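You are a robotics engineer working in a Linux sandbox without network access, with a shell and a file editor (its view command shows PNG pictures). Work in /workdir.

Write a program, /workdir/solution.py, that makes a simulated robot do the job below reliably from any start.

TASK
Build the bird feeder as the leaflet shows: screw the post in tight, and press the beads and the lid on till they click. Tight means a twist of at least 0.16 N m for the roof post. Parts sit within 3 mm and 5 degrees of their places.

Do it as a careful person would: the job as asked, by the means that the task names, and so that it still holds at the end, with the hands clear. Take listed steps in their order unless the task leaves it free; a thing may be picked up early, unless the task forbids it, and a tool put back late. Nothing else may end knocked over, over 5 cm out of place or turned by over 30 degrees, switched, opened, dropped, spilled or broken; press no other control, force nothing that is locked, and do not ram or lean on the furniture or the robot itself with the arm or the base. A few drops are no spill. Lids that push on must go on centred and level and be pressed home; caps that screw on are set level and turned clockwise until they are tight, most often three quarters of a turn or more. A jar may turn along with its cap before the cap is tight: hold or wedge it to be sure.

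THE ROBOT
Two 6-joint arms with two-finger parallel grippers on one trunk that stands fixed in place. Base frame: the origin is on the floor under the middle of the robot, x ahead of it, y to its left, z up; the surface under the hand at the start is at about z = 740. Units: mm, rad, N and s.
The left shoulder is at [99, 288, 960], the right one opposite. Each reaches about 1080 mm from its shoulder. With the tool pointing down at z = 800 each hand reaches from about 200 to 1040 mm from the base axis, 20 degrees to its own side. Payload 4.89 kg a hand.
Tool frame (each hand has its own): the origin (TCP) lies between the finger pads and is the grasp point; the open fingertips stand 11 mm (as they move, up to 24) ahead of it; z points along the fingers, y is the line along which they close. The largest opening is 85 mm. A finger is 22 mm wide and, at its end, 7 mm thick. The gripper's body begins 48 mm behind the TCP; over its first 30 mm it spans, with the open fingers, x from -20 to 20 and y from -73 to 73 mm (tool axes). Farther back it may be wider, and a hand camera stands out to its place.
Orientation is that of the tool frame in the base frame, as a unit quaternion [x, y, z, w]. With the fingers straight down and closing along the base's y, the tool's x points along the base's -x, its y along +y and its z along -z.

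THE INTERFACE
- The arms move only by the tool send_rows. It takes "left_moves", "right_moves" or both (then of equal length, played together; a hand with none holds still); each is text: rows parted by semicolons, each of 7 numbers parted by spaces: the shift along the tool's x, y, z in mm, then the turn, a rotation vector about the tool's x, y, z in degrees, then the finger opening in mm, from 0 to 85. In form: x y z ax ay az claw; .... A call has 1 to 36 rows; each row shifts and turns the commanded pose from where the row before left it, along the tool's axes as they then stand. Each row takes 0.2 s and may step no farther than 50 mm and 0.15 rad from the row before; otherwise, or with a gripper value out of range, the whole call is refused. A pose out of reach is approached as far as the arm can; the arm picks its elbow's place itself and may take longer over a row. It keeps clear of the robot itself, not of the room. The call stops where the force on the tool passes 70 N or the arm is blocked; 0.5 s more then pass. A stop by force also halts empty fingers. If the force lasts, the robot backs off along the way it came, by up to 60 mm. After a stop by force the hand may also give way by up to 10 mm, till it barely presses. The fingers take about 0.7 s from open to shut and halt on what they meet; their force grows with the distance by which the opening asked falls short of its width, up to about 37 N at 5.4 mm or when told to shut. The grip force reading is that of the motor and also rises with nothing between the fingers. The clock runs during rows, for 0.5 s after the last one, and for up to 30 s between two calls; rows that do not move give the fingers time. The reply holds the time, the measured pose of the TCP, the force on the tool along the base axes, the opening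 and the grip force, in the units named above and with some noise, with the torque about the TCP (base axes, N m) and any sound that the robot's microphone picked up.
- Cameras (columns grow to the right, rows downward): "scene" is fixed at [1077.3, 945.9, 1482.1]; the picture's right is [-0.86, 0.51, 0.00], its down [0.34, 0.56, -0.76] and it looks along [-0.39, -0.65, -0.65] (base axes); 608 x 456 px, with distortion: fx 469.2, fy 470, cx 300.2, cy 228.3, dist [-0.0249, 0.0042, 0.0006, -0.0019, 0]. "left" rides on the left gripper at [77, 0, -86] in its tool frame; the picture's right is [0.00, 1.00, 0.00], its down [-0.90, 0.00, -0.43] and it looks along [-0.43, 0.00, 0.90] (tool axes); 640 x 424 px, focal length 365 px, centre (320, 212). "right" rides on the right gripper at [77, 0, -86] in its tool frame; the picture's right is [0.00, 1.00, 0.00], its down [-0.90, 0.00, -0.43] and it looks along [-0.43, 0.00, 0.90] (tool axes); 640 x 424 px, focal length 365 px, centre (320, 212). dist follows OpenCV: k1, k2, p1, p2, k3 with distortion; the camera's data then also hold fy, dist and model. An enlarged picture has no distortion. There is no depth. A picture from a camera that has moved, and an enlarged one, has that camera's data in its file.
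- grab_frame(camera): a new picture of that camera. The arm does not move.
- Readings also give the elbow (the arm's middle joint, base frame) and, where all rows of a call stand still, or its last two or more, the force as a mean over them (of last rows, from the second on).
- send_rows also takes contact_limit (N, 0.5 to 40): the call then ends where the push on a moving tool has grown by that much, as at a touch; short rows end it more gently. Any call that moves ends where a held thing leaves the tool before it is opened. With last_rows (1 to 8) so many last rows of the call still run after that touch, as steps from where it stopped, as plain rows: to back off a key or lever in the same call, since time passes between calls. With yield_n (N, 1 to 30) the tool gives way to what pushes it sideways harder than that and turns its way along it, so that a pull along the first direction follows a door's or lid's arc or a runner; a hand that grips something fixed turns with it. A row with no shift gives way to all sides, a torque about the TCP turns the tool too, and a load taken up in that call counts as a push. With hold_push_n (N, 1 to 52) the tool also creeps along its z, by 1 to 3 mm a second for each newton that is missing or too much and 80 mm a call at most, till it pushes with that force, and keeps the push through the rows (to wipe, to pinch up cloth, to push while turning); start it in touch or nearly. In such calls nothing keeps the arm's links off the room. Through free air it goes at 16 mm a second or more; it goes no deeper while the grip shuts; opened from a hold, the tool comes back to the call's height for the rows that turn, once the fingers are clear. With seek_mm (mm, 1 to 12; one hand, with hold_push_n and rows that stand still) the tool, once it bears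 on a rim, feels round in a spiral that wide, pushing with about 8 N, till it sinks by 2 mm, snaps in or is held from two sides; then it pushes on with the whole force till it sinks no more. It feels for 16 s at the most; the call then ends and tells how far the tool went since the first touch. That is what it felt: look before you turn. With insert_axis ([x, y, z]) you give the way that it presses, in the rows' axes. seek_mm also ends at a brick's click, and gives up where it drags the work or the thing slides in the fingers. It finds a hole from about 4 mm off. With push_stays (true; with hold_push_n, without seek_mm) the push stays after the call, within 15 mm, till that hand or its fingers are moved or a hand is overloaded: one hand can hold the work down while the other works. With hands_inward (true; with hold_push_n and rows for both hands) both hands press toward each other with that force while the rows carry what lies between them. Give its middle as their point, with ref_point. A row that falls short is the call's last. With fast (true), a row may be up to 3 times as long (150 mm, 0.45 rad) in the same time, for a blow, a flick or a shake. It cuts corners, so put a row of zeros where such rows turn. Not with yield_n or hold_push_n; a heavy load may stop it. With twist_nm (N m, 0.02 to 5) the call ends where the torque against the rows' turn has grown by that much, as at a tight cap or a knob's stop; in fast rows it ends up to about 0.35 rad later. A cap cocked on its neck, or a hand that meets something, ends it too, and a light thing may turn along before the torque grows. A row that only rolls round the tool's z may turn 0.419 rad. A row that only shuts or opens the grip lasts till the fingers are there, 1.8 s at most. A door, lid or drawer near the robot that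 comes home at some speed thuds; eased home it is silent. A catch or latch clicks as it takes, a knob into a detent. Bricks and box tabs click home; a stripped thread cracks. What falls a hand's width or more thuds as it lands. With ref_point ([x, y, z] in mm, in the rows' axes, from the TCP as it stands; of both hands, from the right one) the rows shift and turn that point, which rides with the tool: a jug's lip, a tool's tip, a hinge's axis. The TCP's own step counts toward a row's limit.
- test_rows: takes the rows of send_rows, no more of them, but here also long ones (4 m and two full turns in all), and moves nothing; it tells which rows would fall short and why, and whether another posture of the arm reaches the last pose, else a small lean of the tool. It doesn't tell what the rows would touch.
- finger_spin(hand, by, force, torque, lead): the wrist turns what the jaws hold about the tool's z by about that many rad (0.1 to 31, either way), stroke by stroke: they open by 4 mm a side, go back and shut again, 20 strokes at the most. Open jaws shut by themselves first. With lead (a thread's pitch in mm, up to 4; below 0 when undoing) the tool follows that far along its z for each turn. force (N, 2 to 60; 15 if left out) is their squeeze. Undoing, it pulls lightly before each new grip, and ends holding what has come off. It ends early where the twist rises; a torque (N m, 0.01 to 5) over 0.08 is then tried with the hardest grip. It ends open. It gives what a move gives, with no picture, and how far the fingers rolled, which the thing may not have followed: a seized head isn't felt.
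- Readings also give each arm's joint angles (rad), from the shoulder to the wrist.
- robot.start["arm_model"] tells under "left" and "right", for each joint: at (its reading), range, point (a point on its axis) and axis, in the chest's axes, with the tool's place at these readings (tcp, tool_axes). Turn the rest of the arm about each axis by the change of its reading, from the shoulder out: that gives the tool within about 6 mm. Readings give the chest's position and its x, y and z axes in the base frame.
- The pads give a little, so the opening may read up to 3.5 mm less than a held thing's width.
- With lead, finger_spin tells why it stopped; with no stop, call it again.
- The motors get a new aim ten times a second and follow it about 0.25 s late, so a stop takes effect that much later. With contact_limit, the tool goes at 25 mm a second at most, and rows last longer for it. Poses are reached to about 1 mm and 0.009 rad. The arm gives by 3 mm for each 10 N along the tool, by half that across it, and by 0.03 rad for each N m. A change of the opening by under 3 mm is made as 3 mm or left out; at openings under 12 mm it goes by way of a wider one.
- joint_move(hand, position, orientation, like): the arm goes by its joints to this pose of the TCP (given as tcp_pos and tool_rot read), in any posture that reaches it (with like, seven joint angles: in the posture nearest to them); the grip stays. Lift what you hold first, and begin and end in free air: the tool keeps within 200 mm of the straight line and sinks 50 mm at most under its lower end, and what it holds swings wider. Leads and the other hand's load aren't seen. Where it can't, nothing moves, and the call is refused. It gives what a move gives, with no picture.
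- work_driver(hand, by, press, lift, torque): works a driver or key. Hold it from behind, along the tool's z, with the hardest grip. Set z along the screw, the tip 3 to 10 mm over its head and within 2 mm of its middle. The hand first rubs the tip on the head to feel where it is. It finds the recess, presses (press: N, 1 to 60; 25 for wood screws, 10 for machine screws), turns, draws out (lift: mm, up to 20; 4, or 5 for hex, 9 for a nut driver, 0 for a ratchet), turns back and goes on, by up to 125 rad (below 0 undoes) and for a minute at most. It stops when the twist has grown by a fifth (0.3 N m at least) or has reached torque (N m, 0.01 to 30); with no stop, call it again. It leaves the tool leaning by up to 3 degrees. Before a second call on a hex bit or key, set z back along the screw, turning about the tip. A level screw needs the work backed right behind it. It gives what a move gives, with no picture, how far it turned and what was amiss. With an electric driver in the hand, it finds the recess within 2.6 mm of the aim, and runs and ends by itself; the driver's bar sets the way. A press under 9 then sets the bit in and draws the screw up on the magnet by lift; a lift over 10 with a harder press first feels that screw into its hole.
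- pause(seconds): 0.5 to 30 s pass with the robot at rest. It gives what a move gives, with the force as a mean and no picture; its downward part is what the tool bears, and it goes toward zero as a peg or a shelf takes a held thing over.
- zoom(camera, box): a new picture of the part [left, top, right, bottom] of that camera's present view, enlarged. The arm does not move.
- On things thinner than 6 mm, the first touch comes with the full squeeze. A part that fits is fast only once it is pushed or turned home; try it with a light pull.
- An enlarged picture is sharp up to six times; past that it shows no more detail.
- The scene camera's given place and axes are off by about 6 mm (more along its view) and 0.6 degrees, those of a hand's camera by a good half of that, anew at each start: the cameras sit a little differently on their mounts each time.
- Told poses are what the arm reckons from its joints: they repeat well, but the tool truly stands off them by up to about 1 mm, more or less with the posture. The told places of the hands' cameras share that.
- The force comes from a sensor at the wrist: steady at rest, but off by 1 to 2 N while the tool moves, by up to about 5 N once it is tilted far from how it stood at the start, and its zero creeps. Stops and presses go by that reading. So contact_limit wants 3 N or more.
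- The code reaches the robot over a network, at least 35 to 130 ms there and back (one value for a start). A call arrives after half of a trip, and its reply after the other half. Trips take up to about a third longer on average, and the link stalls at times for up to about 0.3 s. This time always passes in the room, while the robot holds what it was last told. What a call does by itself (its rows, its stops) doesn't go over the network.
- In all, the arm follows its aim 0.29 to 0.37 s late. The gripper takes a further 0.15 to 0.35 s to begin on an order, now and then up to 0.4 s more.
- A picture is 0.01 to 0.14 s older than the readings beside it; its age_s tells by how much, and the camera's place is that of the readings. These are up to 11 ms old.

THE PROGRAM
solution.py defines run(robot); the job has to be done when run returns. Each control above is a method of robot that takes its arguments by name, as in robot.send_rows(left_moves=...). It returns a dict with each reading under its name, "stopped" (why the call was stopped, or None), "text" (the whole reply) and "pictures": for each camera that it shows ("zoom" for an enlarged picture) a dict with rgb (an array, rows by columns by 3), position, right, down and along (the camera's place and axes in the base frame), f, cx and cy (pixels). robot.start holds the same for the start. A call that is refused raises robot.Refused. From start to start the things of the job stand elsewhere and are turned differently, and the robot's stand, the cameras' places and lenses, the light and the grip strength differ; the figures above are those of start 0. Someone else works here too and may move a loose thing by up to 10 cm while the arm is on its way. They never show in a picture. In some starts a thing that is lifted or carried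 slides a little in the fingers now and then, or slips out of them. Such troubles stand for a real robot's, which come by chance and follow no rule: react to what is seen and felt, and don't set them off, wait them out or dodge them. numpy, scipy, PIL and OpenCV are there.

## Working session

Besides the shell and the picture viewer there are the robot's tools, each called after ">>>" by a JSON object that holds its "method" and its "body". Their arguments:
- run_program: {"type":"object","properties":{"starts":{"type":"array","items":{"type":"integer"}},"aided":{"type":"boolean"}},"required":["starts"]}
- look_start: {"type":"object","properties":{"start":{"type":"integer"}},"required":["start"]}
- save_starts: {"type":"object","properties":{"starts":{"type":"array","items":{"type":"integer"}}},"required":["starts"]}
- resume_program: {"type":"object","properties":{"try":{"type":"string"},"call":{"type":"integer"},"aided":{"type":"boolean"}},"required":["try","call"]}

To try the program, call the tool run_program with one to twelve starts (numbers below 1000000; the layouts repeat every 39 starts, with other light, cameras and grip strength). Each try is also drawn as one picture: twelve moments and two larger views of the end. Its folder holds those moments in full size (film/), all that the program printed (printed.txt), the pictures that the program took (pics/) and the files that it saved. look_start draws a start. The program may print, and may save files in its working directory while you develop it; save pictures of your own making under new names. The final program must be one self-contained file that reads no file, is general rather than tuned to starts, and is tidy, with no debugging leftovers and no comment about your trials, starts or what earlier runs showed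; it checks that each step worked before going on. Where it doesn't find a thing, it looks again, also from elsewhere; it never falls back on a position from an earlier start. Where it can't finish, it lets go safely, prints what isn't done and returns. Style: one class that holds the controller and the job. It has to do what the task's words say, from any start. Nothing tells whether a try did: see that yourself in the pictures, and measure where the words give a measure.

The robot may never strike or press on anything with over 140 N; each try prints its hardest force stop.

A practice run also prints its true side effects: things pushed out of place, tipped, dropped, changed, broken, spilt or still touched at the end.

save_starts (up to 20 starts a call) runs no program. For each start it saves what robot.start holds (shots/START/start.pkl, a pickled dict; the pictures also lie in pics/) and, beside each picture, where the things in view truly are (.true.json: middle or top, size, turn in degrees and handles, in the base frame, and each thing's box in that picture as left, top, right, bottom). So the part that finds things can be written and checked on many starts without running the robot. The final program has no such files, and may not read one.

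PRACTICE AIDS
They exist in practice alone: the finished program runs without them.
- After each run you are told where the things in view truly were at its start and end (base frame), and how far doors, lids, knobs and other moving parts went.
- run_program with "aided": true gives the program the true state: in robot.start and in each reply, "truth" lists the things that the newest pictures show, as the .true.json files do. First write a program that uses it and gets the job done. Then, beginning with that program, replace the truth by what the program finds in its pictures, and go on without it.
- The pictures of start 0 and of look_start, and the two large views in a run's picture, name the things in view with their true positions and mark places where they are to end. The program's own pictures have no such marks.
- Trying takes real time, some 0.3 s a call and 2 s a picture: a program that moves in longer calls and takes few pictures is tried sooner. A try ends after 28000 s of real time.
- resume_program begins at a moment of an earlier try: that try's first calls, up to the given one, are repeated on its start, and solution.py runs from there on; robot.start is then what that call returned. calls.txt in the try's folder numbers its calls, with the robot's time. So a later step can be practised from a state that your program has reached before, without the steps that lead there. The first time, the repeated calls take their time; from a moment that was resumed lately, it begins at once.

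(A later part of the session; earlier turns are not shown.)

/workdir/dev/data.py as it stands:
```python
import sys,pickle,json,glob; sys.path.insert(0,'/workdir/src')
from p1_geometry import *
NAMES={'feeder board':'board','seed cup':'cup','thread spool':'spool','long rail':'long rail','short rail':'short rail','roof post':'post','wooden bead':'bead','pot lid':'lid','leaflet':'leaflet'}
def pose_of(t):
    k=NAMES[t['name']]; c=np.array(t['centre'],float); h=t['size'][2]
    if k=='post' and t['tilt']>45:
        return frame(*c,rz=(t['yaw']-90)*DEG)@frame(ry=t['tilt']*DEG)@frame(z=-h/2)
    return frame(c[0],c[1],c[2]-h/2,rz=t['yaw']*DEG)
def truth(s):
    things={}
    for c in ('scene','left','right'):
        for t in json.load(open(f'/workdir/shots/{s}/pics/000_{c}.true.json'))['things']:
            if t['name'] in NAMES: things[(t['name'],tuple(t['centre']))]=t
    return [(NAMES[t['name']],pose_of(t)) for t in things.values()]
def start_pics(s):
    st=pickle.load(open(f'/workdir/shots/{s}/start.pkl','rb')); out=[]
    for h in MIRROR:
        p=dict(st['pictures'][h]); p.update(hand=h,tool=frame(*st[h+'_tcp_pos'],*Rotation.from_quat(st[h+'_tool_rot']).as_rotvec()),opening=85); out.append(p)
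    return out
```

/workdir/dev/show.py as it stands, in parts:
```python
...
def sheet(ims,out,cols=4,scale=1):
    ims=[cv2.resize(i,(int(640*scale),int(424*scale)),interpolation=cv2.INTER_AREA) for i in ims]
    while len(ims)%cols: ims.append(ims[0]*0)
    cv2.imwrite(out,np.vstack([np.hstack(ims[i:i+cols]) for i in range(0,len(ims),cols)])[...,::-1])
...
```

```bash
cd /workdir && cat src/p3_job.py
```

```text
# ---------------------------------------------------------------- the job

class BirdFeeder:
    """The controller of both arms, its picture of the table, and the job itself."""

    def __init__(self, robot):
        self.robot = robot
        self.now = dict(robot.start)
        self.white = {hand: white_balance(robot.start["pictures"][hand]["rgb"]) for hand in MIRROR}
        self.mount = {hand: np.zeros(7) for hand in MIRROR}
        self.opening = {hand: 85 for hand in MIRROR}
        self.calibrated, self.parked = set(), set()
        self.hand = self.main = "left"
        self.things = []
        self.board = self.leaflet = self.held = None
        self.cloud, self.wide_views = np.zeros((0, 3)), []
        self.worktop = []
        self.heard = ""

    # ------------------------------------------------------------ moving

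    def reading(self, name):
        return np.array(self.now[f"{self.hand}_{name}"])

    @property
    def tool(self):
        return frame(*self.reading("tcp_pos"), *Rotation.from_quat(self.reading("tool_rot")).as_rotvec())

    def send(self, poses, **options):
        """Takes the tool through the poses. False if something stopped it."""
        rows = []
        for before, after in zip([self.tool] + poses, poses):
            step = inverse(before) @ after
            numbers = *step[:3, 3], *turn_of(step) / DEG, self.opening[self.hand]
            rows.append(" ".join(f"{number:.3f}" for number in numbers))
        for first in range(0, len(rows), 36):
            moves = {f"{self.hand}_moves": ";".join(rows[first:first + 36])}
            self.now.update(self.robot.send_rows(**moves, **options))
            self.heard += " ".join(line for line in self.now["text"].splitlines()
                                   if line.startswith("heard"))
            if self.now["stopped"]:
                return False
        return True

    def move(self, goal, step=40.0, **options):
        return self.send(straight(self.tool, goal, step) + [goal], **options)

    def fingers(self, opening):
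        self.opening[self.hand] = opening
        self.send([self.tool])

    def settle(self, goal):
        """Ends within a fraction of a mm of goal. The joints stick, so each try comes from above."""
        for _ in range(4):
            above = raised(goal, 6)
            self.send(straight(self.tool, above, 20) + straight(above, goal, 3) + [goal])
            error = inverse(goal) @ self.tool
            if distance(goal, self.tool) < 0.4 and np.linalg.norm(turn_of(error)) < 0.5 * DEG:
                return

    def lower(self, by, step=1.0, force=4.0):
        """Goes straight down by so many mm at most. True if it has touched something."""
        return not self.move(raised(self.tool, -by), step, contact_limit=force)

    def rise(self, by):
        """Goes straight up, as far as the arm reaches."""
        while by > 0 and joints_for(self.hand, raised(self.tool, by)) is None:
            by -= 5
        self.move(raised(self.tool, max(by, 3)), 25)

    def others(self, *left_out):
        return [thing for thing in self.things if not any(thing is other for other in left_out)]

    def room(self, hand, tool, opening, ignored=None, within=15.0):
        """The gaps round the gripper and the arm at this tool pose, or None if out of reach."""
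        joints = joints_for(hand, tool)
        if joints is None:
            return None
        obstacles = [column for thing in self.others(ignored, self.held) for column in thing.columns]
        gripper, arm = apply(tool, skin("gripper", int(opening))), arm_at(hand, joints)[1]
        body = gripper[skin("gripper", int(opening))[:, 2] < -30]
        return np.r_[gaps(gripper, obstacles, within), gaps(arm, obstacles, within + 60) - 60,
                     min(body[:, 2].min() - TABLE - 5, arm[:, 2].min() - TABLE - 70, within)]

    def elbow_room(self, tool):
        """The least gap round the arm and what it holds."""
        found = self.room(self.hand, tool, self.reading("opening"), within=25.0)
        if found is None:
            return -np.inf
        if self.held is None:
            return min(found.min(), tool[2, 3] - TABLE - 25)
        load = apply(tool @ self.held.in_hand, skin(self.held.kind))
        obstacles = [column for thing in self.others(self.held) for column in thing.columns]
        return min(found.min(), gaps(load, obstacles, 25.0).min(), load[:, 2].min() - TABLE)

    def route(self, goal):
        """A clear way to goal: up, across by the joints, and down. None if there is none."""
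        hand, start = self.hand, self.tool
        spare = np.clip(min(self.elbow_room(start), self.elbow_room(goal)) - 2, -5, 10)
        top = max(start[2, 3], goal[2, 3])
        for lift, inward in product((0, 40, 90, 150, 220, 300), (0, 120)):
            ends = [within_reach(hand, raised(pose, top + lift - pose[2, 3]), inward)
                    for pose in (start, goal)]
            if ends[0] is None or ends[1] is None:
                continue
            up, across = straight(start, ends[0], 40), by_joints(hand, *ends)
            down = straight(ends[1], goal, 40)
            if (all(self.elbow_room(pose) >= 18 for pose in halved([ends[0]] + across))
                    and all(self.elbow_room(pose) >= spare for pose in halved(up + down)[1:]
                            if min(distance(pose, start), distance(pose, goal)) > 1)):
                return up + up[-1:] + across + across[-1:] + down + [goal]
        return None

    def travel(self, goal):
        way = self.route(goal)
        if way is None:
            return False
        self.parked.discard(self.hand)
        return self.send(way)

    def park(self):
        if self.hand not in self.parked:
            side = MIRROR[self.hand][1]
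            if not self.travel(pointing((340, 420 * side, 1120), 0)):
                raise RuntimeError(f"the {self.hand} arm has no way back")
            self.parked.add(self.hand)

    def use(self, hand):
        """Goes on with this hand, the other one drawn back."""
        for self.hand in sorted(MIRROR, key=lambda name: name == hand):
            if self.hand != hand:
                self.park()

    # ------------------------------------------------------------ seeing

    def look(self, at=None, size=0.0):
        """The view from the hand, or that of a field so many mm wide round a point."""
        if at is None:
            picture = self.robot.grab_frame(camera=self.hand)["pictures"][self.hand]
        else:
            whole = imagined_view(self.tool, 0)
            half = PICTURE * np.clip(size / pixel_size(whole, at) / PICTURE[0], 0.25, 1) / 2
            middle = np.clip(project(whole, at), half, PICTURE - half)
            box = [int(value) for value in (*(middle - half), *(middle + half))]
            picture = self.robot.zoom(camera=self.hand, box=box)["pictures"]["zoom"]
        return self.view_of(picture)

    def view_of(self, picture):
        return make_view(picture, self.tool, self.reading("opening"), self.white[self.hand],
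                         self.mount[self.hand])

    def put(self, thing, pose):
        """Notes where a thing is. What is fitted to the board goes along with the board."""
        thing.pose, thing.columns = pose, columns(thing.kind, pose)
        if thing is self.board:
            for part in self.things:
                if part.seat is not None:
                    self.put(part, pose @ part.seat)

    def add(self, kind, pose, blur):
        thing = SimpleNamespace(kind=kind, blur=blur, seat=None, in_hand=None, failures=0)
        self.put(thing, pose)
        self.things.append(thing)
        return thing

    def forget(self, thing):
        self.things = self.others(thing)

    def loose(self, kind=None):
        return [thing for thing in self.others(self.held) if thing.kind in STEPS
                and thing.seat is None and kind in (None, thing.kind)]

    def fitted(self, kind):
        return [thing for thing in self.things if thing.kind == kind and thing.seat is not None]

    def missing(self):
        """The kinds of which not all are accounted for."""
        return [kind for kind, count in [("board", 1)] + [(k, len(STEPS[k])) for k in STEPS]
                if sum(thing.kind == kind for thing in self.things) < count]

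    def follow(self, thing, view):
        """Looks for a known thing in a view: True if seen, False if gone, None if unclear."""
        others = self.others(thing)
        share = lines_in(view, thing.kind, thing.pose, others)[1]
        if share < (0.15 if thing is self.board else 0.4):
            return None
        blur = pixel_size(view, thing.pose[:3, 3]) * (1 if self.hand in self.calibrated else 2)
        for slack in (2 + 3 * max(blur, thing.blur), 20):
            pose = locate(view, thing.kind, thing.pose, slack, others)
            if judge(view, thing.kind, pose, others)[1] > GOOD_FIT[thing.kind] * (slack + 80) / 100:
                if blur < 1.5 * thing.blur or distance(pose, thing.pose) > 4 * blur:
                    thing.blur = blur
                    self.put(thing, pose)
                return True
        return False if share > (0.3 if thing is self.board else 0.7) and blur < 1.5 * thing.blur + 0.5 else None

    def covered(self, view, kind, pose):
        """Whether a known thing stands where this one would be, or in front of it."""
        middle = middle_of(kind, pose)[None]
        return any(shaded(apply(inverse(thing.pose), middle), apply(inverse(thing.pose), view.eye),
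                          hulls(thing.kind)[:1] if thing is self.board else hulls(thing.kind), 3)[0]
                   for thing in self.others(self.board if kind == "board" else None))

    def observe(self, view):
        """Brings the picture of the table up to date. Returns the things that the view shows."""
        if self.held is not None:
            self.put(self.held, self.tool @ self.held.in_hand)
        seen = []
        for thing in [self.board] * (self.board is not None) + self.loose():
            found = self.follow(thing, view)
            if found:
                seen.append(thing)
            elif found is not None and thing is not self.board:
                self.forget(thing)
        blur = 1 if self.hand in self.calibrated else 2
        for kind, poses, slack in guesses(view):
            if self.covered(view, kind, poses[0]) or any(t.kind == kind == "board" for t in seen):
                continue
            poses = [locate(view, kind, pose, slack, self.others(self.board) if kind == "board"
                            else self.things) for pose in poses]
            marks = [judge(view, kind, pose, self.others(self.board) if kind == "board"
                           else self.things) for pose in poses]
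            best = int(np.argmax([score * min(share, 0.6) for share, score in marks]))
            pose, (share, score) = poses[best], marks[best]
            if share < 0.5 or score < GOOD_FIT[kind] or self.covered(view, kind, pose):
                continue
            if kind == "board" and self.board is not None:
                flips = like_poses(kind, pose)
                self.put(self.board, max(flips, key=lambda flip: flip[:3, 0] @ self.board.pose[:3, 0]))
                seen.append(self.board)
                continue
            seen.append(self.add(kind, pose, blur * pixel_size(view, pose[:3, 3])))
            self.worktop.append(middle_of(kind, pose)[:2])
            if kind == "board":
                self.board = seen[-1]
        return seen

    def viewpoint(self, hand, target, away, turn=0.0, leans=(0, 10, 20, 30, 40), lowest=0.0):
        """A clear tool pose from which the camera sees target from so many mm away."""
        bearing = np.arctan2(*(target - ARM_BASE * MIRROR[hand])[1::-1])
        for lean, share in product(leans, (1, 0.75, 0.5, 0.25, 0)):
            tool = pointing(target, bearing + turn * share, lean * DEG)
            tool = tool @ frame(*(away * np.array([0.35, 0, -0.937]) - CAMERA[:3, 3]))
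            found = self.room(hand, tool, 85, within=30.0)
            if found is not None and found.min() >= 25 and tool[2, 3] >= lowest:
                return tool
        return None

    def overlook(self, target, turn=0.0, away=480):
        """Takes in the table round target from high up, with whichever hand can."""
        lowest = TABLE + (LEAFLET_HEIGHT + 50 if self.leaflet is None else 150)
        for hand, extra in product(sorted(MIRROR, key=lambda name: name != self.main), (0, 130)):
            tool = self.viewpoint(hand, target, away + extra, turn, (10, 20, 30), lowest)
            if tool is not None:
                self.use(hand)
                if self.travel(tool):
                    self.take_in(self.look())
                    return

    def take_in(self, view):
        """Observes a wide view, and uses it to place the leaflet while that is uncertain."""
        if self.leaflet is None or self.leaflet.blur > 0.25:
            view.landmarks = landmarks(view)
            self.cloud = np.vstack([self.cloud] + [triangulate(old, view) for old in self.wide_views])
            self.wide_views.append(view)
            pose, share = fit_leaflet(self.cloud, self.wide_views)
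            if pose is not None:
                self.forget(self.leaflet)
                self.leaflet = self.add("leaflet", pose, 1 - share)
                for thing in self.loose():
                    if gaps(middle_of(thing.kind, thing.pose)[None], columns("leaflet", pose), 1).min() < 0:
                        self.forget(thing)
        self.observe(view)

    def search(self, done):
        """Looks over the table, from one known thing to the next, until done() holds."""
        for turn, away in ((0, 480), (60 * DEG, 380), (-60 * DEG, 300)):
            visited = []
            while not done():
                spots = [middle_of(thing.kind, thing.pose)[:2] for thing in self.others(self.leaflet, self.held)
                         if thing.kind != "bead" or self.leaflet is not None]
                spots = np.array(spots or [(700, y) for y in (0, 300, -300)])
                apart = np.linalg.norm(spots[:, None] - np.array(visited or [spots.mean(0)]), axis=2).min(1)
                if visited and apart.max() < away / 3.5:
                    break
                visited.append(spots[apart.argmax() if visited else apart.argmin()])
                self.overlook(np.r_[visited[-1], TABLE], turn, away)
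        return done()

    def calibrate(self, thing):
        """Finds how the camera really sits on the hand, from views of one thing."""
        views = []
        for away, turn, lean in ((330, 0, 0), (200, -100, 0), (300, -60, 20), (190, 0, -15),
                                 (300, 60, 20), (200, 100, 0)):
            tool = self.viewpoint(self.hand, middle_of(thing.kind, thing.pose), away, turn * DEG,
                                  range(lean, 41, 10))
            if tool is not None and self.travel(tool):
                view = self.look()
                if self.follow(thing, view):
                    views.append(view)
        if len(views) < 3:
            return False
        doubt = [5, 5, 1, 0, 0, 0.03 * (thing.kind in BOXES)] + [4] * 3 + [0.007] * 3 + [0.003]
        pose, mount = refine(views, thing.kind, thing.pose, frame(*thing.pose[:3, 3]), doubt,
                             self.others(thing), (14, 10, 6, 4, 2, 2), self.mount[self.hand])
        if np.mean([judge(remount(view, mount), thing.kind, pose, self.others(thing))[1]
                    for view in views]) < GOOD_FIT[thing.kind]:
            return False
        self.mount[self.hand] = mount
        self.calibrated.add(self.hand)
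        self.put(thing, raised(pose, thing.pose[2, 3] - pose[2, 3]))
        return True

    def get_bearings(self):
        """Finds the board, the leaflet and the parts, and chooses the hand that builds."""
        for self.hand in MIRROR:
            self.take_in(self.view_of(self.robot.start["pictures"][self.hand]))
        if not self.search(lambda: self.board is not None):
            raise RuntimeError("the board is not to be seen")
        middle = self.board.pose[:3, 3]
        self.main = min(MIRROR, key=lambda hand: np.hypot(*(middle - ARM_BASE * MIRROR[hand])[:2]))
        for turn in (-30, 30, 0, -60, 60):
            if self.leaflet is None:
                self.overlook(middle + 120 * unit(middle * [1, 1, 0]), turn * DEG)
            elif self.leaflet.blur > 0.25:
                self.overlook(apply(self.leaflet.pose, np.array([0, 2 * turn, 0])), turn * DEG)
        self.search(lambda: not self.missing())
        self.use(self.main)
        if not any(self.calibrate(self.board) or not self.search(lambda: not self.missing())
                   for _ in range(2)):
            raise RuntimeError("the camera could not be calibrated on the board")
```

```bash
cd /workdir && cat src/p4_work.py; cat build.py; cat dev/harness.py
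```

```text
    # ------------------------------------------------------------ planning

    def strain(self, hand, tool, opening, part, lift):
        """How awkward it is to come down to a tool pose from lift mm above; inf if it can't be."""
        if joints_for(hand, raised(tool, lift)) is None:
            return np.inf
        found = self.room(hand, tool, opening, part)
        if found is None or found.min() < 1.5:
            return np.inf
        joints = joints_for(hand, tool)
        return 4 * ((1 - found / 15) ** 2).sum() + 0.15 * abs(joints[5]) + 2 * max(0.8 - joints[2], 0)

    def easiest(self, hand, part, poses, hold):
        """(strain, pose) of the best among the part's poses and their likes, held like this."""
        options = []
        for pose in poses:
            on_board = pose[2, 3] > TABLE + 5 and tilt(pose) < 0.5
            lift = TABLE + ENTRY[part.kind][0] + 15 - pose[2, 3] if on_board else HOVER
            options += [(self.strain(hand, like @ hold, HOLDS[part.kind][0] + PLAY, part, lift), like)
                        for like in like_poses(part.kind, pose)]
        return min(options, key=lambda option: option[0], default=(np.inf, None))

    def plan(self, hand, part, targets, holds):
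        """The best way to take a part for one of the targets, as (its pose, the hold), or None."""
        least, best = np.inf, None
        for cost, hold in holds:
            if cost < least:
                strain, pose = self.easiest(hand, part, [part.pose], hold)
                if cost + strain < least:
                    cost += strain + self.easiest(hand, part, targets, hold)[0]
                    if cost < least:
                        least, best = cost, (pose, hold)
        return best

    def free_seats(self, kind):
        seats = [frame(x, y, z, rz=heading) for x, y, z, heading in STEPS[kind]]
        return [self.board.pose @ seat for seat in seats
                if all(distance(seat, part.seat) > 5 for part in self.fitted(kind))]

    def free_spots(self, part, hand):
        """Open places among the parts' own, which this hand and the main one reach with ease."""
        known = np.array(self.worktop)
        planes = faces(known)
        spots = np.array(list(product(*(np.arange(axis.min(), axis.max(), 20) for axis in known.T))))
        spots = spots[(spots @ planes[:, :2].T + planes[:, 2]).max(1) < -25]
        obstacles = [column for thing in self.others(part) for column in thing.columns]
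        size = np.hypot(*skin(part.kind)[:, :2].T).max() if tilt(part.pose) < 0.5 else 20
        costs = np.array([size + 70 - gaps(np.array([[*spot, TABLE]]), obstacles, size + 70).min()
                          for spot in spots]) * 4
        costs += 0.2 * np.linalg.norm(spots - part.pose[:2, 3], axis=1)
        for name in {hand, self.main}:
            reach = np.linalg.norm(spots - (ARM_BASE * MIRROR[name])[:2], axis=1)
            costs += np.maximum(np.abs(reach - 650) - 130, 0)
        chosen = []
        for spot in spots[np.argsort(costs)]:
            if len(chosen) < 8 and all(np.linalg.norm(spot - other) > 50 for other in chosen):
                chosen.append(spot)
        return chosen

    def open_poses(self, part, poses):
        obstacles = [column for thing in self.others(part) for column in thing.columns]
        return [pose for pose in poses
                if gaps(apply(pose, skin(part.kind)), obstacles, 15).min() >= 12]

    # ------------------------------------------------------------ taking and holding

    def still_held(self):
        """Whether the part is still between the fingers. If not, its place is unknown."""
        if self.held is not None and abs(self.reading("opening") - HOLDS[self.held.kind][0]) > 4:
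            self.forget(self.held)
            self.held = None
        return self.held is not None

    def fetch(self, hand, part, targets, holds):
        """Picks a part up. None if this hand has no way to, else whether it now holds it."""
        width, chosen = HOLDS[part.kind][0], None
        for _ in range(4):
            if chosen is None:
                chosen = self.plan(hand, part, targets(), holds)
                if chosen is None:
                    return None
                self.put(part, chosen[0])
                self.use(hand)
                if hand not in self.calibrated and not self.calibrate(part):
                    return False
            self.opening[hand] = width + PLAY
            hover = raised(part.pose @ chosen[1], HOVER)
            if not self.travel(hover):
                return False
            if not any(thing is part for thing in self.observe(self.look())):
                self.forget(part)
                return False
            goal = part.pose @ chosen[1]
            if self.strain(hand, goal, width + PLAY, part, HOVER) == np.inf:
                chosen = None
            elif distance(goal, hover) < 15:
                break
        else:
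            return False
        if not self.send(straight(self.tool, raised(goal, 35), 20) + straight(raised(goal, 35), goal, 4)
                         + [goal], contact_limit=6):
            self.rise(HOVER)
            return False
        in_hand = inverse(self.tool) @ part.pose
        self.fingers(0)
        self.held, part.in_hand = part, inverse(chosen[1])
        part.in_hand[[0, 2], 3] = in_hand[[0, 2], 3]
        if self.still_held():
            self.rise(HOVER)
            if self.still_held():
                return True
        self.fingers(width + PLAY)
        self.rise(HOVER)
        return False

    def measure_hold(self):
        """Sees how the held part lies in the fingers."""
        part, tool = self.held, self.tool
        pose = tool @ part.in_hand
        width, height, _ = HOLDS[part.kind]
        small = part.kind in ("bead", "spool", "cup")
        view = self.look(middle_of(part.kind, pose), 3 * width) if small else self.look()
        pivot = tool @ frame(z=apply(part.in_hand, np.array([0, 0, height]))[2])
        swing = 0.02 if part.kind == "bead" else 0.05
        doubt = [2, 0.5, 1.5, 0.005, swing, 0.005 * (part.kind in BOXES)]
        fits = [refine([view], part.kind, start, pivot, doubt, [], (5, 3, 2))[0] for start in
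                (pose, sweep(view, part.kind, pose, pivot, [8, 0, 8, 0, 4 * swing, 0], []))]
        scores = [judge(view, part.kind, fit, [])[1] for fit in fits]
        best = int(scores[1] > scores[0] + 0.05)
        if scores[best] > GOOD_FIT[part.kind]:
            part.in_hand = inverse(tool) @ fits[best]
        return scores[best] > GOOD_FIT[part.kind]

    def let_go(self, pose, lift):
        part, self.held = self.held, None
        self.put(part, pose)
        self.fingers(HOLDS[part.kind][0] + PLAY)
        self.rise(lift)

    def set_down(self, targets):
        """Stands the held part on the table at the best of the targets."""
        part = self.held
        for _ in range(3):
            strain, pose = self.easiest(self.hand, part, self.open_poses(part, targets),
                                        inverse(part.in_hand))
            if strain == np.inf:
                return False
            arrived = self.travel(raised(pose @ inverse(part.in_hand), HOVER))
            if not self.still_held():
                return False
            self.measure_hold()
            self.observe(self.look())
            if arrived and self.open_poses(part, [pose]):
                self.settle(raised(pose @ inverse(part.in_hand), 6))
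                self.lower(14, force=3)
                self.let_go(pose, HOVER + 20)
                self.observe(self.look())
                return True
        return False

    def rearrange(self, part):
        """Stands a part up, or brings it to where the main hand can deal with it."""
        kind, upright = part.kind, tilt(part.pose) < 0.5
        hands = sorted(MIRROR, key=lambda name: name != self.main)
        for stand, hand in product((True,) if upright else (True, False), hands):
            spots = self.free_spots(part, hand)
            if stand:
                headings = np.arange(0, 180, 30) * DEG if kind in BOXES else (0,)
                targets = [frame(*spot, TABLE, rz=turn) for spot, turn in product(spots, headings)]
                holds = grasps(kind, LEANS) if upright else side_grasps(kind, (45, 35, 55, 25, 65))
            else:
                base = (ARM_BASE * MIRROR[self.main])[:2]
                targets = [lying(kind, *spot, np.arctan2(*(spot - base)[::-1]) + turn * DEG)
                           for spot, turn in product(spots, (100, -100, 140, -140))]
                holds = side_grasps(kind, (90, 75, -75, 60, -60))
            targets = self.open_poses(part, targets)
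            holding = self.fetch(hand, part, lambda: targets, holds)
            if holding is not None:
                return holding and self.set_down(targets)
        return False

    # ------------------------------------------------------------ fitting

    def take_aim(self, seat, above):
        """Brings the held part over its seat, and measures both the part and the board."""
        part = self.held
        for _ in range(4):
            before = self.board.pose
            over = raised(before @ seat @ inverse(part.in_hand), above)
            sides = [over[:3, 1] * y + [0, 0, 25] for y in (90, -90, 140, -140, 190, -190)]
            options = []
            for rank, shift in enumerate([(0, 0, 0), (0, 0, 35), (0, 0, 70)] + sides):
                tool = frame(*shift) @ over
                if self.elbow_room(tool) > (0 if rank < 3 else 18):
                    self.put(part, tool @ part.in_hand)
                    view = imagined_view(tool, self.reading("opening"))
                    share = lines_in(view, "board", before, self.others(self.board))[1]
                    options.append((min(share, 0.3) - 0.01 * rank, tool))
            if not options:
                return False
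            arrived = self.travel(max(options, key=lambda option: option[0])[1])
            if not self.still_held():
                return False
            measured = arrived and self.measure_hold()
            if not any(thing is self.board for thing in self.observe(self.look())):
                self.overlook(before[:3, 3])
            elif measured and np.abs(self.board.pose - before)[:2, 3].max() < 12:
                over = raised(self.board.pose @ seat @ inverse(part.in_hand), above)
                return distance(over, self.tool) < 20 or self.travel(over)
        return False

    def set_on(self, part):
        """Lowers the held part onto a free seat as far as it goes by itself. Returns that seat."""
        strain, pose = self.easiest(self.hand, part, self.free_seats(part.kind), inverse(part.in_hand))
        if strain == np.inf:
            return None
        seat = inverse(self.board.pose) @ pose
        entry, short = ENTRY[part.kind]
        drop = entry - seat[2, 3]
        for attempt, nudge in enumerate(NUDGES):
            if not any(nudge) and not self.take_aim(seat, drop + 12):
                return None
            goal = frame(*nudge) @ self.board.pose @ seat @ inverse(part.in_hand)
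            self.settle(raised(goal, drop + 3))
            for _ in range(4):
                height = self.tool[2, 3] - goal[2, 3]
                depths = [0.0]
                while depths[-1] < height - short + 3:
                    left = height - depths[-1]
                    depths.append(depths[-1] + (3 if short + 6 < left < drop - 4 else 1))
                self.send([raised(self.tool, -depth) for depth in depths[1:]], contact_limit=4)
                left = self.tool[2, 3] - goal[2, 3]
                if not self.still_held():
                    return None
                if left < short + 2.5:
                    return seat
                if left > drop - 3 or height - left < 1:
                    break
            self.rise(drop + 8 - left)
        return None

    def twist(self, axis):
        """The torque on the tool about an upright axis, against a clockwise turn."""
        lever = (self.tool[:3, 3] - axis[:3, 3]) / 1000
        return -(self.reading("torque") + np.cross(lever, self.reading("ft_force")))[2] * -1

    def swings(self, axis, step, limit):
        """Tool poses ever further round an upright axis, for as long as the arm can follow."""
        poses = []
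        while len(poses) * abs(step) < limit:
            pose = shifted(self.tool, axis, [0, 0, 0, 0, 0, step * (len(poses) + 1)])
            found = self.room(self.hand, pose, 40)
            if found is None or found.min() < 4:
                break
            poses.append(pose)
        return poses

    def screw_in(self, post):
        """Turns the post clockwise till it is tight. A push keeps the board from turning along."""
        axis, level = frame(*middle_of("post", self.tool @ post.in_hand)), self.tool[2, 3]
        turned = 0.0
        while turned < 16 * np.pi:
            if turned or len(self.swings(axis, -0.1, 1.0)) < 10:
                self.fingers(HOLDS["post"][0] + PLAY)
                self.move(raised(self.tool, level - min(turned / 5, 5) - self.tool[2, 3]))
                self.send(self.swings(axis, 0.13, 2 * np.pi) or [self.tool])
                self.fingers(0)
                if not self.still_held():
                    return False
            zero = self.twist(axis) if not turned or True else 0
            self.move(raised(self.tool, -0.3 * (10 - self.reading("ft_force")[2])), 1.0)
            stroke = self.swings(axis, -0.08, 2 * np.pi)[:-5]
            turned += 0.08 * max(len(stroke), 10)
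            if self.send([raised(pose, -0.016 * k) for k, pose in enumerate(stroke)] or [self.tool], twist_nm=0.08):
                continue
            for _ in range(14):
                step = self.swings(axis, -2.5 * DEG, 2 * DEG)
                if not step:
                    break
                self.send(step * 2)
                if self.twist(axis) - zero > TIGHT:
                    return True
        return False

    def press_home(self, part):
        """Presses on a part with the shut fingertips till it clicks."""
        top = apply(part.pose, np.array([0, 0, height_of(part.kind) + ENTRY[part.kind][1]]))
        tools = [(lean, pointing(top, yaw, lean) @ frame(x=-9.5 * (lean > 0), z=-fingertip(0)))
                 for lean, yaw in product(np.arange(0, 41, 10) * DEG, np.arange(-180, 180, 15) * DEG)]
        costs = [6 * lean + self.strain(self.hand, tool, 0, part, 30) for lean, tool in tools]
        if min(costs) == np.inf:
            return False
        on_board = inverse(self.board.pose) @ tools[int(np.argmin(costs))][1]
        for force in (24, 32, 40):
            if "snap" in self.heard:
                break
            self.travel(raised(self.board.pose @ on_board, 30))
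            self.fingers(0)
            self.observe(self.look())
            self.settle(raised(self.board.pose @ on_board, 4))
            self.lower(10 + 0.3 * force, force=force)
            self.rise(35)
        return "snap" in self.heard

    def in_place(self, part):
        """Looks whether a part sits where it was fitted."""
        view = self.look()
        self.observe(view)
        others = self.others(part)
        pose = refine([view], part.kind, part.pose, frame(*middle_of(part.kind, part.pose)),
                      [2, 2, 1, 0, 0, 0.01 * (part.kind in BOXES)], others, (5, 3, 2))[0]
        share, score = judge(view, part.kind, pose, others)
        return share < 0.2 or (score > 0.8 * GOOD_FIT[part.kind] and distance(pose, part.pose) < 3)

    def mount_part(self, part):
        """Takes one part from the table to its seat. None if the main hand can't do that."""
        kind = part.kind
        if tilt(part.pose) > 0.5:
            return None
        holding = self.fetch(self.main, part, lambda: self.free_seats(kind), grasps(kind, LEANS))
        if not holding:
            return holding
        self.heard = ""
        seat = self.set_on(part)
        if seat is None:
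            return False
        if kind == "post" and not self.screw_in(part):
            self.let_go(self.board.pose @ seat, HOVER)
            raise RuntimeError("the post does not get tight")
        part.seat = seat
        self.let_go(self.board.pose @ seat, max(ENTRY[kind][0] - seat[2, 3] + 15, HOVER))
        if not self.in_place(part) or (kind in ("bead", "lid") and not self.press_home(part)):
            self.forget(part)
            return False
        return True

    def put_away(self):
        """Leaves whatever the hand still holds on the table."""
        if self.still_held():
            part = self.held
            self.put(part, self.tool @ part.in_hand)
            spots = self.free_spots(part, self.hand)
            turns = np.arange(0, 180, 30) * DEG if part.kind in BOXES else (0,)
            self.set_down([frame(*spot, TABLE, rz=turn) for spot, turn in product(spots, turns)])

    def do_step(self, kind):
        for _ in range(len(STEPS[kind]) + 8):
            if not self.free_seats(kind):
                break
            if not self.search(lambda: bool(self.loose(kind))):
                raise RuntimeError(f"a {kind} is not to be seen")
            part = min(self.loose(kind), key=lambda p: (p.failures, distance(p.pose, self.board.pose)))
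            done = self.mount_part(part)
            if not (self.rearrange(part) if done is None else done):
                part.failures += 1
                self.put_away()
        if self.free_seats(kind):
            raise RuntimeError(f"a {kind} could not be fitted")

    def build(self):
        try:
            self.get_bearings()
            for kind in STEPS:
                self.do_step(kind)
            self.park()
        except (RuntimeError, self.robot.Refused) as trouble:
            self.put_away()
            undone = [kind for kind in STEPS if len(self.fitted(kind)) < len(STEPS[kind])]
            print(f"Stopped: {trouble}. Not fitted: {', '.join(undone)}.")
        else:
            print("The bird feeder is built.")


def run(robot):
    BirdFeeder(robot).build()
import sys
s=''.join(open(f'/workdir/src/{n}.py').read() for n in ('p1_geometry','p2_vision','p3_job','p4_work'))
open('/workdir/dev/feeder.py','w').write(s)
if 'final' not in sys.argv:
    s+='''

def run(robot):
    import sys; sys.path.insert(0,'/workdir/dev')
    import harness
    harness.instrument(globals(),robot)[1]()
'''
open('/workdir/solution.py','w').write(s)
import pickle, time, traceback, functools, os
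import numpy as np
def fmt(v):
    if isinstance(v,np.ndarray) and v.shape==(4,4):
        t=np.degrees(np.arccos(np.clip(abs(v[2,2]),-1,1)))
        return '<%.1f %.1f %.1f y%.1f t%.1f>'%(*v[:3,3],np.degrees(np.arctan2(v[1,1],v[0,1]))-90,t)
    if isinstance(v,np.ndarray): return str(v.round(2).tolist()) if v.size<12 else 'arr'
    if hasattr(v,'kind'): return v.kind+fmt(v.pose)
    if isinstance(v,(list,tuple)): return '['+','.join(fmt(x) for x in v)+']' if len(v)<4 else '[%d]'%len(v)
    if isinstance(v,(float,np.floating)): return '%.2f'%v
    if hasattr(v,'camera'): return 'view'
    if callable(v): return 'f'
    return str(v)
class Rec:
    def __init__(s,robot,log):
        s.r=robot; s.start=robot.start; s.Refused=robot.Refused; s.calls=[]; s.log=log
    def __getattr__(s,n):
        def f(**kw):
            r=getattr(s.r,n)(**kw); s.calls.append((n,kw,r))
            if 'time' in r and n=='send_rows':
                h='left' if 'left_moves' in kw else 'right'
                ex=[l for l in r['text'].split('\n') if not l.startswith(('left_','right_','chest','time')) and 'joints allow' not in l]
                s.log('#%d %s t%.0f n%d %s p%s F%s T%s o%.1f %s'%(len(s.calls),h[0],r['time'],kw[h+'_moves'].count(';')+1,{k:v for k,v in kw.items() if 'moves' not in k} or '',r[h+'_tcp_pos'],r[h+'_ft_force'],r[h+'_torque'][2],r[h+'_opening'],' | '.join(ex)[:170]))
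            else: s.log('#%d %s'%(len(s.calls),n))
            return r
        return f
class Replay:
    class Refused(Exception): pass
        s.start,s.calls=pickle.load(open(path,'rb')); s.i=0
    def __getattr__(s,n):
        def f(**kw):
            if s.i>=len(s.calls): raise SystemExit('end of record')
            m,k,r=s.calls[s.i]; s.i+=1
            if m!=n or set(k)!=set(kw): raise SystemExit('diverged at %d: %s %s'%(s.i,m,n))
            return r
        return f
TRACED='get_bearings search overlook calibrate do_step mount_part fetch plan rearrange set_down set_on take_aim measure_hold screw_in press_home in_place put_away add forget park'.split()
def instrument(G,robot,logname='log.txt',save=True):
    f=open(logname,'w'); depth=[0]
    def log(*a): print(' '*depth[0]+' '.join(map(str,a)),file=f,flush=True)
    C=G['BirdFeeder']; rec=Rec(robot,log)
    class D(C): pass
    def wrap(n):
        m=getattr(C,n)
        def g(self,*a,**k):
            log('>'+n,*[fmt(x) for x in a]); depth[0]+=1; t=time.process_time()
            before=self.held.in_hand.copy() if n=='measure_hold' else None
            try: r=m(self,*a,**k)
            finally: depth[0]-=1
            ex=''
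            if n=='measure_hold':
                d=self.held.in_hand; ex='%s d%s rot%s'%(self.held.kind,(d[:3,3]-before[:3,3]).round(2).tolist(),np.degrees(G['turn_of'](d@np.linalg.inv(before))).round(1).tolist())
            if n=='calibrate': ex=fmt(self.mount[self.hand]*[1,1,1,57.3,57.3,57.3,100])+fmt(a[0])
            if n in('take_aim','in_place'): ex=fmt(self.board)
            if n=='get_bearings': ex='\n'.join([' ']+['   T '+fmt(t)+' %.2f'%t.blur for t in self.things])
            if n not in('add','forget','park','overlook'): log('<'+n,fmt(r),ex,'(%.1fs)'%(time.process_time()-t))
            return r
        setattr(D,n,g)
    for n in TRACED:
        if hasattr(C,n): wrap(n)
    job=D(rec); job.log=log
    def go():
        try: job.build()
        except Exception: log(traceback.format_exc()); raise
        finally:
            log('END cpu %.0f'%time.process_time())
            if save: pickle.dump((robot.start,rec.calls),open('calls.pkl','wb'))
    return job,go
```

```bash
cd /workdir && ls runs/015_start17 runs/015_start17/pics | head -20; ls runs/015_start17/pics | wc -l; grep -n "do_step short" runs/015_start17/log.txt; awk '/do_step short/{p=1} p' runs/015_start17/log.txt | cut -c1-200 | head -70
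```

```text
runs/015_start17:
calls.pkl
calls.txt
film
film.png
log.txt
pics
printed.txt
solution.py

runs/015_start17/pics:
000_left.json
000_left.png
000_right.json
000_right.png
000_scene.json
000_scene.png
004_left.json
004_left.png
007_left.json
340
432:>do_step short rail
>do_step short rail
 >search f
 <search True  (0.0s)
 >mount_part short rail<553.0 10.9 740.0 y-193.5 t0.0>
  >fetch left short rail<553.0 10.9 740.0 y-193.5 t0.0> f [35]
   >plan left short rail<553.0 10.9 740.0 y-193.5 t0.0> [<812.8 277.3 798.0 y-225.1 t0.0>,<692.4 157.3 798.0 y-225.1 t0.0>] [35]
   <plan [<553.0 10.9 740.0 y-13.5 t0.0>,<-26.0 0.0 29.0 y0.0 t20.0>]  (0.1s)
   >park
   #196 l t502 n14  p[528.0, 15.3, 824.4] F[-0.4, -0.4, 1.2] T0.0 o28.1 
   #197 grab_frame
   #198 l t506 n12 {'contact_limit': 6} p[527.8, 16.1, 768.3] F[-0.7, -0.8, 0.8] T0.0 o28.1 
   #199 l t507 n1  p[527.8, 16.2, 768.2] F[-1.0, -0.8, 0.8] T0.01 o18.1 
   #200 l t509 n4  p[528.0, 16.1, 823.3] F[-1.2, -0.1, 0.1] T-0.03 o18.1 
  <fetch True  (0.5s)
  >set_on short rail<552.6 10.2 740.0 y-13.4 t0.0>
   >take_aim <-85.0 0.0 58.0 y-90.0 t0.0> 34.00
    #201 l t514 n19  p[773.4, 274.4, 886.9] F[-0.5, -0.4, 0.1] T0.0 o18.1 
    >measure_hold
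     #202 grab_frame
    <measure_hold False short rail d[0.0, 0.0, 0.0] rot[0.0, 0.0, 0.0] (0.1s)
    #203 grab_frame
    #204 l t517 n6  p[773.6, 274.7, 885.5] F[-0.7, 0.0, 0.1] T0.0 o18.1 
    >measure_hold
     #205 grab_frame
    <measure_hold False short rail d[0.0, 0.0, 0.0] rot[0.0, 0.0, 0.0] (0.1s)
    #206 grab_frame
    #207 l t520 n6  p[773.5, 273.8, 885.5] F[-0.3, 0.2, 0.1] T-0.04 o18.1 
    >measure_hold
     #208 grab_frame
    <measure_hold False short rail d[0.0, 0.0, 0.0] rot[0.0, 0.0, 0.0] (0.1s)
    #209 grab_frame
    #210 l t523 n6  p[773.6, 274.3, 885.2] F[-0.3, -0.2, 0.2] T-0.03 o18.1 
    >measure_hold
     #211 grab_frame
    <measure_hold False short rail d[0.0, 0.0, 0.0] rot[0.0, 0.0, 0.0] (0.1s)
    #212 grab_frame
   <take_aim False board<752.8 217.5 740.0 y45.0 t0.0> (4.2s)
  <set_on None  (4.2s)
 <mount_part False  (4.7s)
 >put_away
  >set_down [48]
   #213 l t529 n19  p[567.7, 13.4, 823.3] F[-0.8, 0.0, 0.5] T-0.03 o18.1 
   >measure_hold
    #214 grab_frame
   <measure_hold True short rail d[-0.21, -0.03, 1.1] rot[-0.0, 0.1, -0.1] (0.1s)
   #215 grab_frame
   #216 l t532 n7  p[567.5, 12.9, 775.4] F[-0.7, 0.5, 0.1] T-0.04 o18.1 
   #217 l t533 n5  p[567.4, 14.3, 775.3] F[-0.8, -0.2, 0.4] T-0.02 o18.1 
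   #218 l t535 n5  p[567.4, 14.1, 775.4] F[-0.5, -0.1, 0.6] T-0.04 o18.1 
   #219 l t538 n16 {'contact_limit': 3} p[567.5, 14.0, 768.2] F[-0.3, -0.4, 0.8] T-0.02 o18.1 stopped in row 10 (left hand): the force on the tool changed by as much as was asked; the commanded pose n
   #220 l t539 n1  p[567.5, 14.0, 768.2] F[-0.7, -0.1, 0.1] T-0.02 o28.1 
   #221 l t541 n5  p[567.4, 14.0, 842.7] F[-0.6, -0.1, 0.1] T-0.03 o28.1 
   #222 grab_frame
  <set_down True  (1.1s)
 <put_away None  (1.2s)
 >search f
 <search True  (0.0s)
 >mount_part short rail<717.6 -96.0 740.0 y-213.5 t0.0>
  >fetch left short rail<717.6 -96.0 740.0 y-213.5 t0.0> f [35]
   >plan left short rail<717.6 -96.0 740.0 y-213.5 t0.0> [<812.9 277.6 798.0 y-225.0 t0.0>,<692.6 157.5 798.0 y-225.0 t0.0>] [35]
   <plan [<717.6 -96.0 740.0 y-33.5 t0.0>,<-26.0 0.0 29.0 y0.0 t20.0>]  (0.1s)
   >park
   #223 l t544 n10  p[696.1, -81.3, 824.5] F[-1.1, 0.1, 0.1] T-0.02 o28.1 
   #224 grab_frame
   #225 l t548 n12 {'contact_limit': 6} p[698.5, -82.2, 769.0] F[-1.0, -0.5, 0.2] T0.01 o28.1 
   #226 l t550 n1  p[698.5, -82.2, 769.0] F[-1.1, -0.4, 0.3] T0.02 o18.1 
   #227 l t551 n4  p[698.3, -82.0, 823.8] F[-0.3, 0.0, -0.6] T-0.03 o18.1 
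  <fetch True  (0.5s)
  >set_on short rail<719.2 -96.6 740.0 y-33.7 t0.0>
   >take_aim <-85.0 -0.0 58.0 y-90.0 t0.0> 34.00
```

```bash
cd /workdir && ls runs/015_start17/pics | grep -E "^20[0-9].*png"; cat dev/show.py; cat dev/t_det.py | head -40
```

```text
202_left.png
204_left.png
import sys,pickle,cv2,numpy as np
def sheet(ims,out,cols=4,scale=1):
    ims=[cv2.resize(i,(int(640*scale),int(424*scale)),interpolation=cv2.INTER_AREA) for i in ims]
    while len(ims)%cols: ims.append(ims[0]*0)
    cv2.imwrite(out,np.vstack([np.hstack(ims[i:i+cols]) for i in range(0,len(ims),cols)])[...,::-1])
if __name__=='__main__':
    ims=[p['rgb'] for f in sys.argv[1:] for p in pickle.load(open(f,'rb'))]
    sheet(ims,'/workdir/tmp/a.png',4,.75)
import time
from data import *
exec(open('/workdir/src/p2_vision.py').read())
from show import sheet
def overlay(v,items):
    im=np.clip(v.rgb,0,255).astype(np.uint8).copy()
    for k,pose,col,txt in items:
        L=lines_in(v,k,pose,[])[0]
        for u in project(v,apply(pose,L[:,:3])): cv2.circle(im,(int(u[0]*16),int(u[1]*16)),8,col,-1,cv2.LINE_AA,4)
        u=project(v,pose[:3,3]); cv2.putText(im,txt,(int(u[0])+10,int(u[1])-10),0,.4,col,1)
    return im
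if __name__=='__main__':
    good={};bad={};miss={};ims=[];t0=time.time();n=0
    for s in range(20):
        T=truth(s); pics=start_pics(s); W={p['hand']:white_balance(p['rgb']) for p in pics}
        for f in glob.glob(f'/workdir/runs/014_start{s}/pics.pkl'): pics+=pickle.load(open(f,'rb'))
        for ip,p in enumerate(pics):
            v=make_view(p,p['tool'],85,W[p['hand']],np.zeros(7)); items=[]; hit=set(); show=False; n+=1
            for k,poses,slack in guesses(v):
                r=[(judge(v,k,q,[]),q) for q in (locate(v,k,q,slack,[]) for q in poses)]
                (share,sc),q=max(r,key=lambda a:a[0][1]*min(a[0][0],.6))
                if share<.5: continue
                ok=[i for i,(kk,t) in enumerate(T) if kk==k and distance(t,q)<11]
                if k=='lid' or (k=='bead' and not ok and sc>.45 and sum(kk==k for kk,_ in T)<4): ok=[-1]
                (good if ok else bad).setdefault(k,[]).append((round(sc,2),s,ip)); hit|=set(ok)
                items.append((k,q,(0,255,0) if ok else (255,0,255),'%s %.2f'%(k[:2],sc)))
                if (not ok and sc>.35) or (ok and sc<.3): show=True
            for i,(k,t) in enumerate(T):
                if i not in hit and k!='leaflet' and lines_in(v,k,t,[SimpleNamespace(kind=a,pose=b) for a,b in T if b is not t])[1]>.93:
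                    miss.setdefault(k,[]).append((s,ip)); items.append((k,t,(255,0,0),'MISS')); show=True
            if show: ims.append(overlay(v,items)); cv2.putText(ims[-1],f'{s}/{ip}',(5,20),0,.7,(255,255,0),2)
    print('time/pic',(time.time()-t0)/n,len(ims))
    for k in good: print(k,len(good[k]),np.percentile([a[0] for a in good[k]],[0,5,20,50,90]).round(2),'bad',len(bad.get(k,[])),[(float(a),b,c) for a,b,c in sorted(bad.get(k,[]))[::-1][:4]],'miss',miss.get(k))
    o=int(sys.argv[1]) if len(sys.argv)>1 else 0
    sheet(ims[o:o+9],'/workdir/tmp/a.png',3)
```

View /workdir/runs/015_start17/pics/202_left.png

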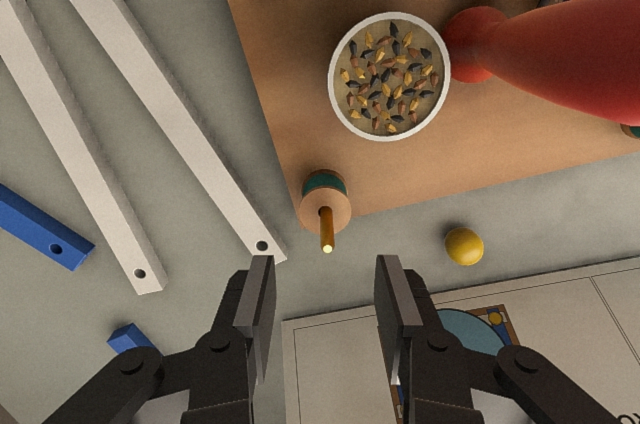

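```bash
cd /workdir && cat > dev/pic.py <<'E'
import sys,pickle
from show import sheet
start,calls=pickle.load(open(sys.argv[1]+'/calls.pkl','rb'))
ims=[list(calls[int(a)-1][2]['pictures'].values())[0]['rgb'] for a in sys.argv[2:]]
sheet(ims,'/workdir/tmp/a.png',min(len(ims),2 if len(ims)<5 else 3),1 if len(ims)<5 else .8)
E
cd dev && python3 pic.py ../runs/015_start17 202 214; cd ..; grep -n "measure_hold" runs/015_start17/log.txt | grep "<" | cut -c1-120 | head -40
```

```text
99:    <measure_hold True post d[0.03, -0.75, 0.41] rot[0.1, -0.2, 0.0] (0.1s)
183:    <measure_hold True cup d[0.06, -0.2, 0.7] rot[0.1, -0.0, -0.0] (0.2s)
213:    <measure_hold True cup d[0.16, 0.39, 1.12] rot[0.3, 0.3, -0.0] (0.2s)
261:    <measure_hold True spool d[-0.47, 0.01, 0.51] rot[-0.1, 0.3, 0.0] (0.2s)
292:    <measure_hold True spool d[-0.32, -0.19, 0.26] rot[-0.2, 0.0, -0.0] (0.1s)
322:    <measure_hold True spool d[-0.1, 0.4, 0.47] rot[0.1, 0.2, 0.0] (0.2s)
353:    <measure_hold True spool d[-0.84, 0.56, 0.44] rot[-0.0, -0.3, -0.0] (0.1s)
386:    <measure_hold True long rail d[0.57, -0.23, 0.74] rot[0.0, -0.2, 0.1] (0.1s)
416:    <measure_hold True long rail d[-0.82, -0.31, 0.55] rot[0.0, -0.1, 0.1] (0.1s)
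451:    <measure_hold False short rail d[0.0, 0.0, 0.0] rot[0.0, 0.0, 0.0] (0.1s)
456:    <measure_hold False short rail d[0.0, 0.0, 0.0] rot[0.0, 0.0, 0.0] (0.1s)
461:    <measure_hold False short rail d[0.0, 0.0, 0.0] rot[0.0, 0.0, 0.0] (0.1s)
466:    <measure_hold False short rail d[0.0, 0.0, 0.0] rot[0.0, 0.0, 0.0] (0.1s)
476:   <measure_hold True short rail d[-0.21, -0.03, 1.1] rot[-0.0, 0.1, -0.1] (0.1s)
505:    <measure_hold False short rail d[0.0, 0.0, 0.0] rot[0.0, 0.0, 0.0] (0.1s)
510:    <measure_hold False short rail d[0.0, 0.0, 0.0] rot[0.0, 0.0, 0.0] (0.1s)
515:    <measure_hold False short rail d[0.0, 0.0, 0.0] rot[0.0, 0.0, 0.0] (0.1s)
520:    <measure_hold False short rail d[0.0, 0.0, 0.0] rot[0.0, 0.0, 0.0] (0.1s)
530:   <measure_hold True short rail d[-0.12, 0.09, 1.15] rot[0.0, 0.2, 0.1] (0.1s)
558:    <measure_hold False short rail d[0.0, 0.0, 0.0] rot[0.0, 0.0, 0.0] (0.1s)
563:    <measure_hold False short rail d[0.0, 0.0, 0.0] rot[0.0, 0.0, 0.0] (0.1s)
568:    <measure_hold False short rail d[0.0, 0.0, 0.0] rot[0.0, 0.0, 0.0] (0.1s)
573:    <measure_hold False short rail d[0.0, 0.0, 0.0] rot[0.0, 0.0, 0.0] (0.1s)
583:   <measure_hold True short rail d[-0.34, 0.08, 1.08] rot[-0.0, 0.3, -0.1] (0.1s)
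613:    <measure_hold False short rail d[0.0, 0.0, 0.0] rot[0.0, 0.0, 0.0] (0.1s)
618:    <measure_hold False short rail d[0.0, 0.0, 0.0] rot[0.0, 0.0, 0.0] (0.1s)
623:    <measure_hold False short rail d[0.0, 0.0, 0.0] rot[0.0, 0.0, 0.0] (0.1s)
628:    <measure_hold False short rail d[0.0, 0.0, 0.0] rot[0.0, 0.0, 0.0] (0.1s)
638:   <measure_hold True short rail d[0.13, 0.09, 1.22] rot[-0.0, 0.2, -0.1] (0.1s)
668:    <measure_hold False short rail d[0.0, 0.0, 0.0] rot[0.0, 0.0, 0.0] (0.1s)
673:    <measure_hold False short rail d[0.0, 0.0, 0.0] rot[0.0, 0.0, 0.0] (0.1s)
678:    <measure_hold False short rail d[0.0, 0.0, 0.0] rot[0.0, 0.0, 0.0] (0.1s)
683:    <measure_hold False short rail d[0.0, 0.0, 0.0] rot[0.0, 0.0, 0.0] (0.1s)
693:   <measure_hold True short rail d[-0.04, -0.06, 1.4] rot[0.0, 0.6, 0.0] (0.1s)
721:    <measure_hold False short rail d[0.0, 0.0, 0.0] rot[0.0, 0.0, 0.0] (0.1s)
726:    <measure_hold False short rail d[0.0, 0.0, 0.0] rot[0.0, 0.0, 0.0] (0.1s)
731:    <measure_hold False short rail d[0.0, 0.0, 0.0] rot[0.0, 0.0, 0.0] (0.1s)
736:    <measure_hold False short rail d[0.0, 0.0, 0.0] rot[0.0, 0.0, 0.0] (0.1s)
746:   <measure_hold True short rail d[0.23, 0.42, 0.94] rot[-0.0, 0.2, -0.1] (0.1s)
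773:    <measure_hold False short rail d[0.0, 0.0, 0.0] rot[0.0, 0.0, 0.0] (0.1s)
```

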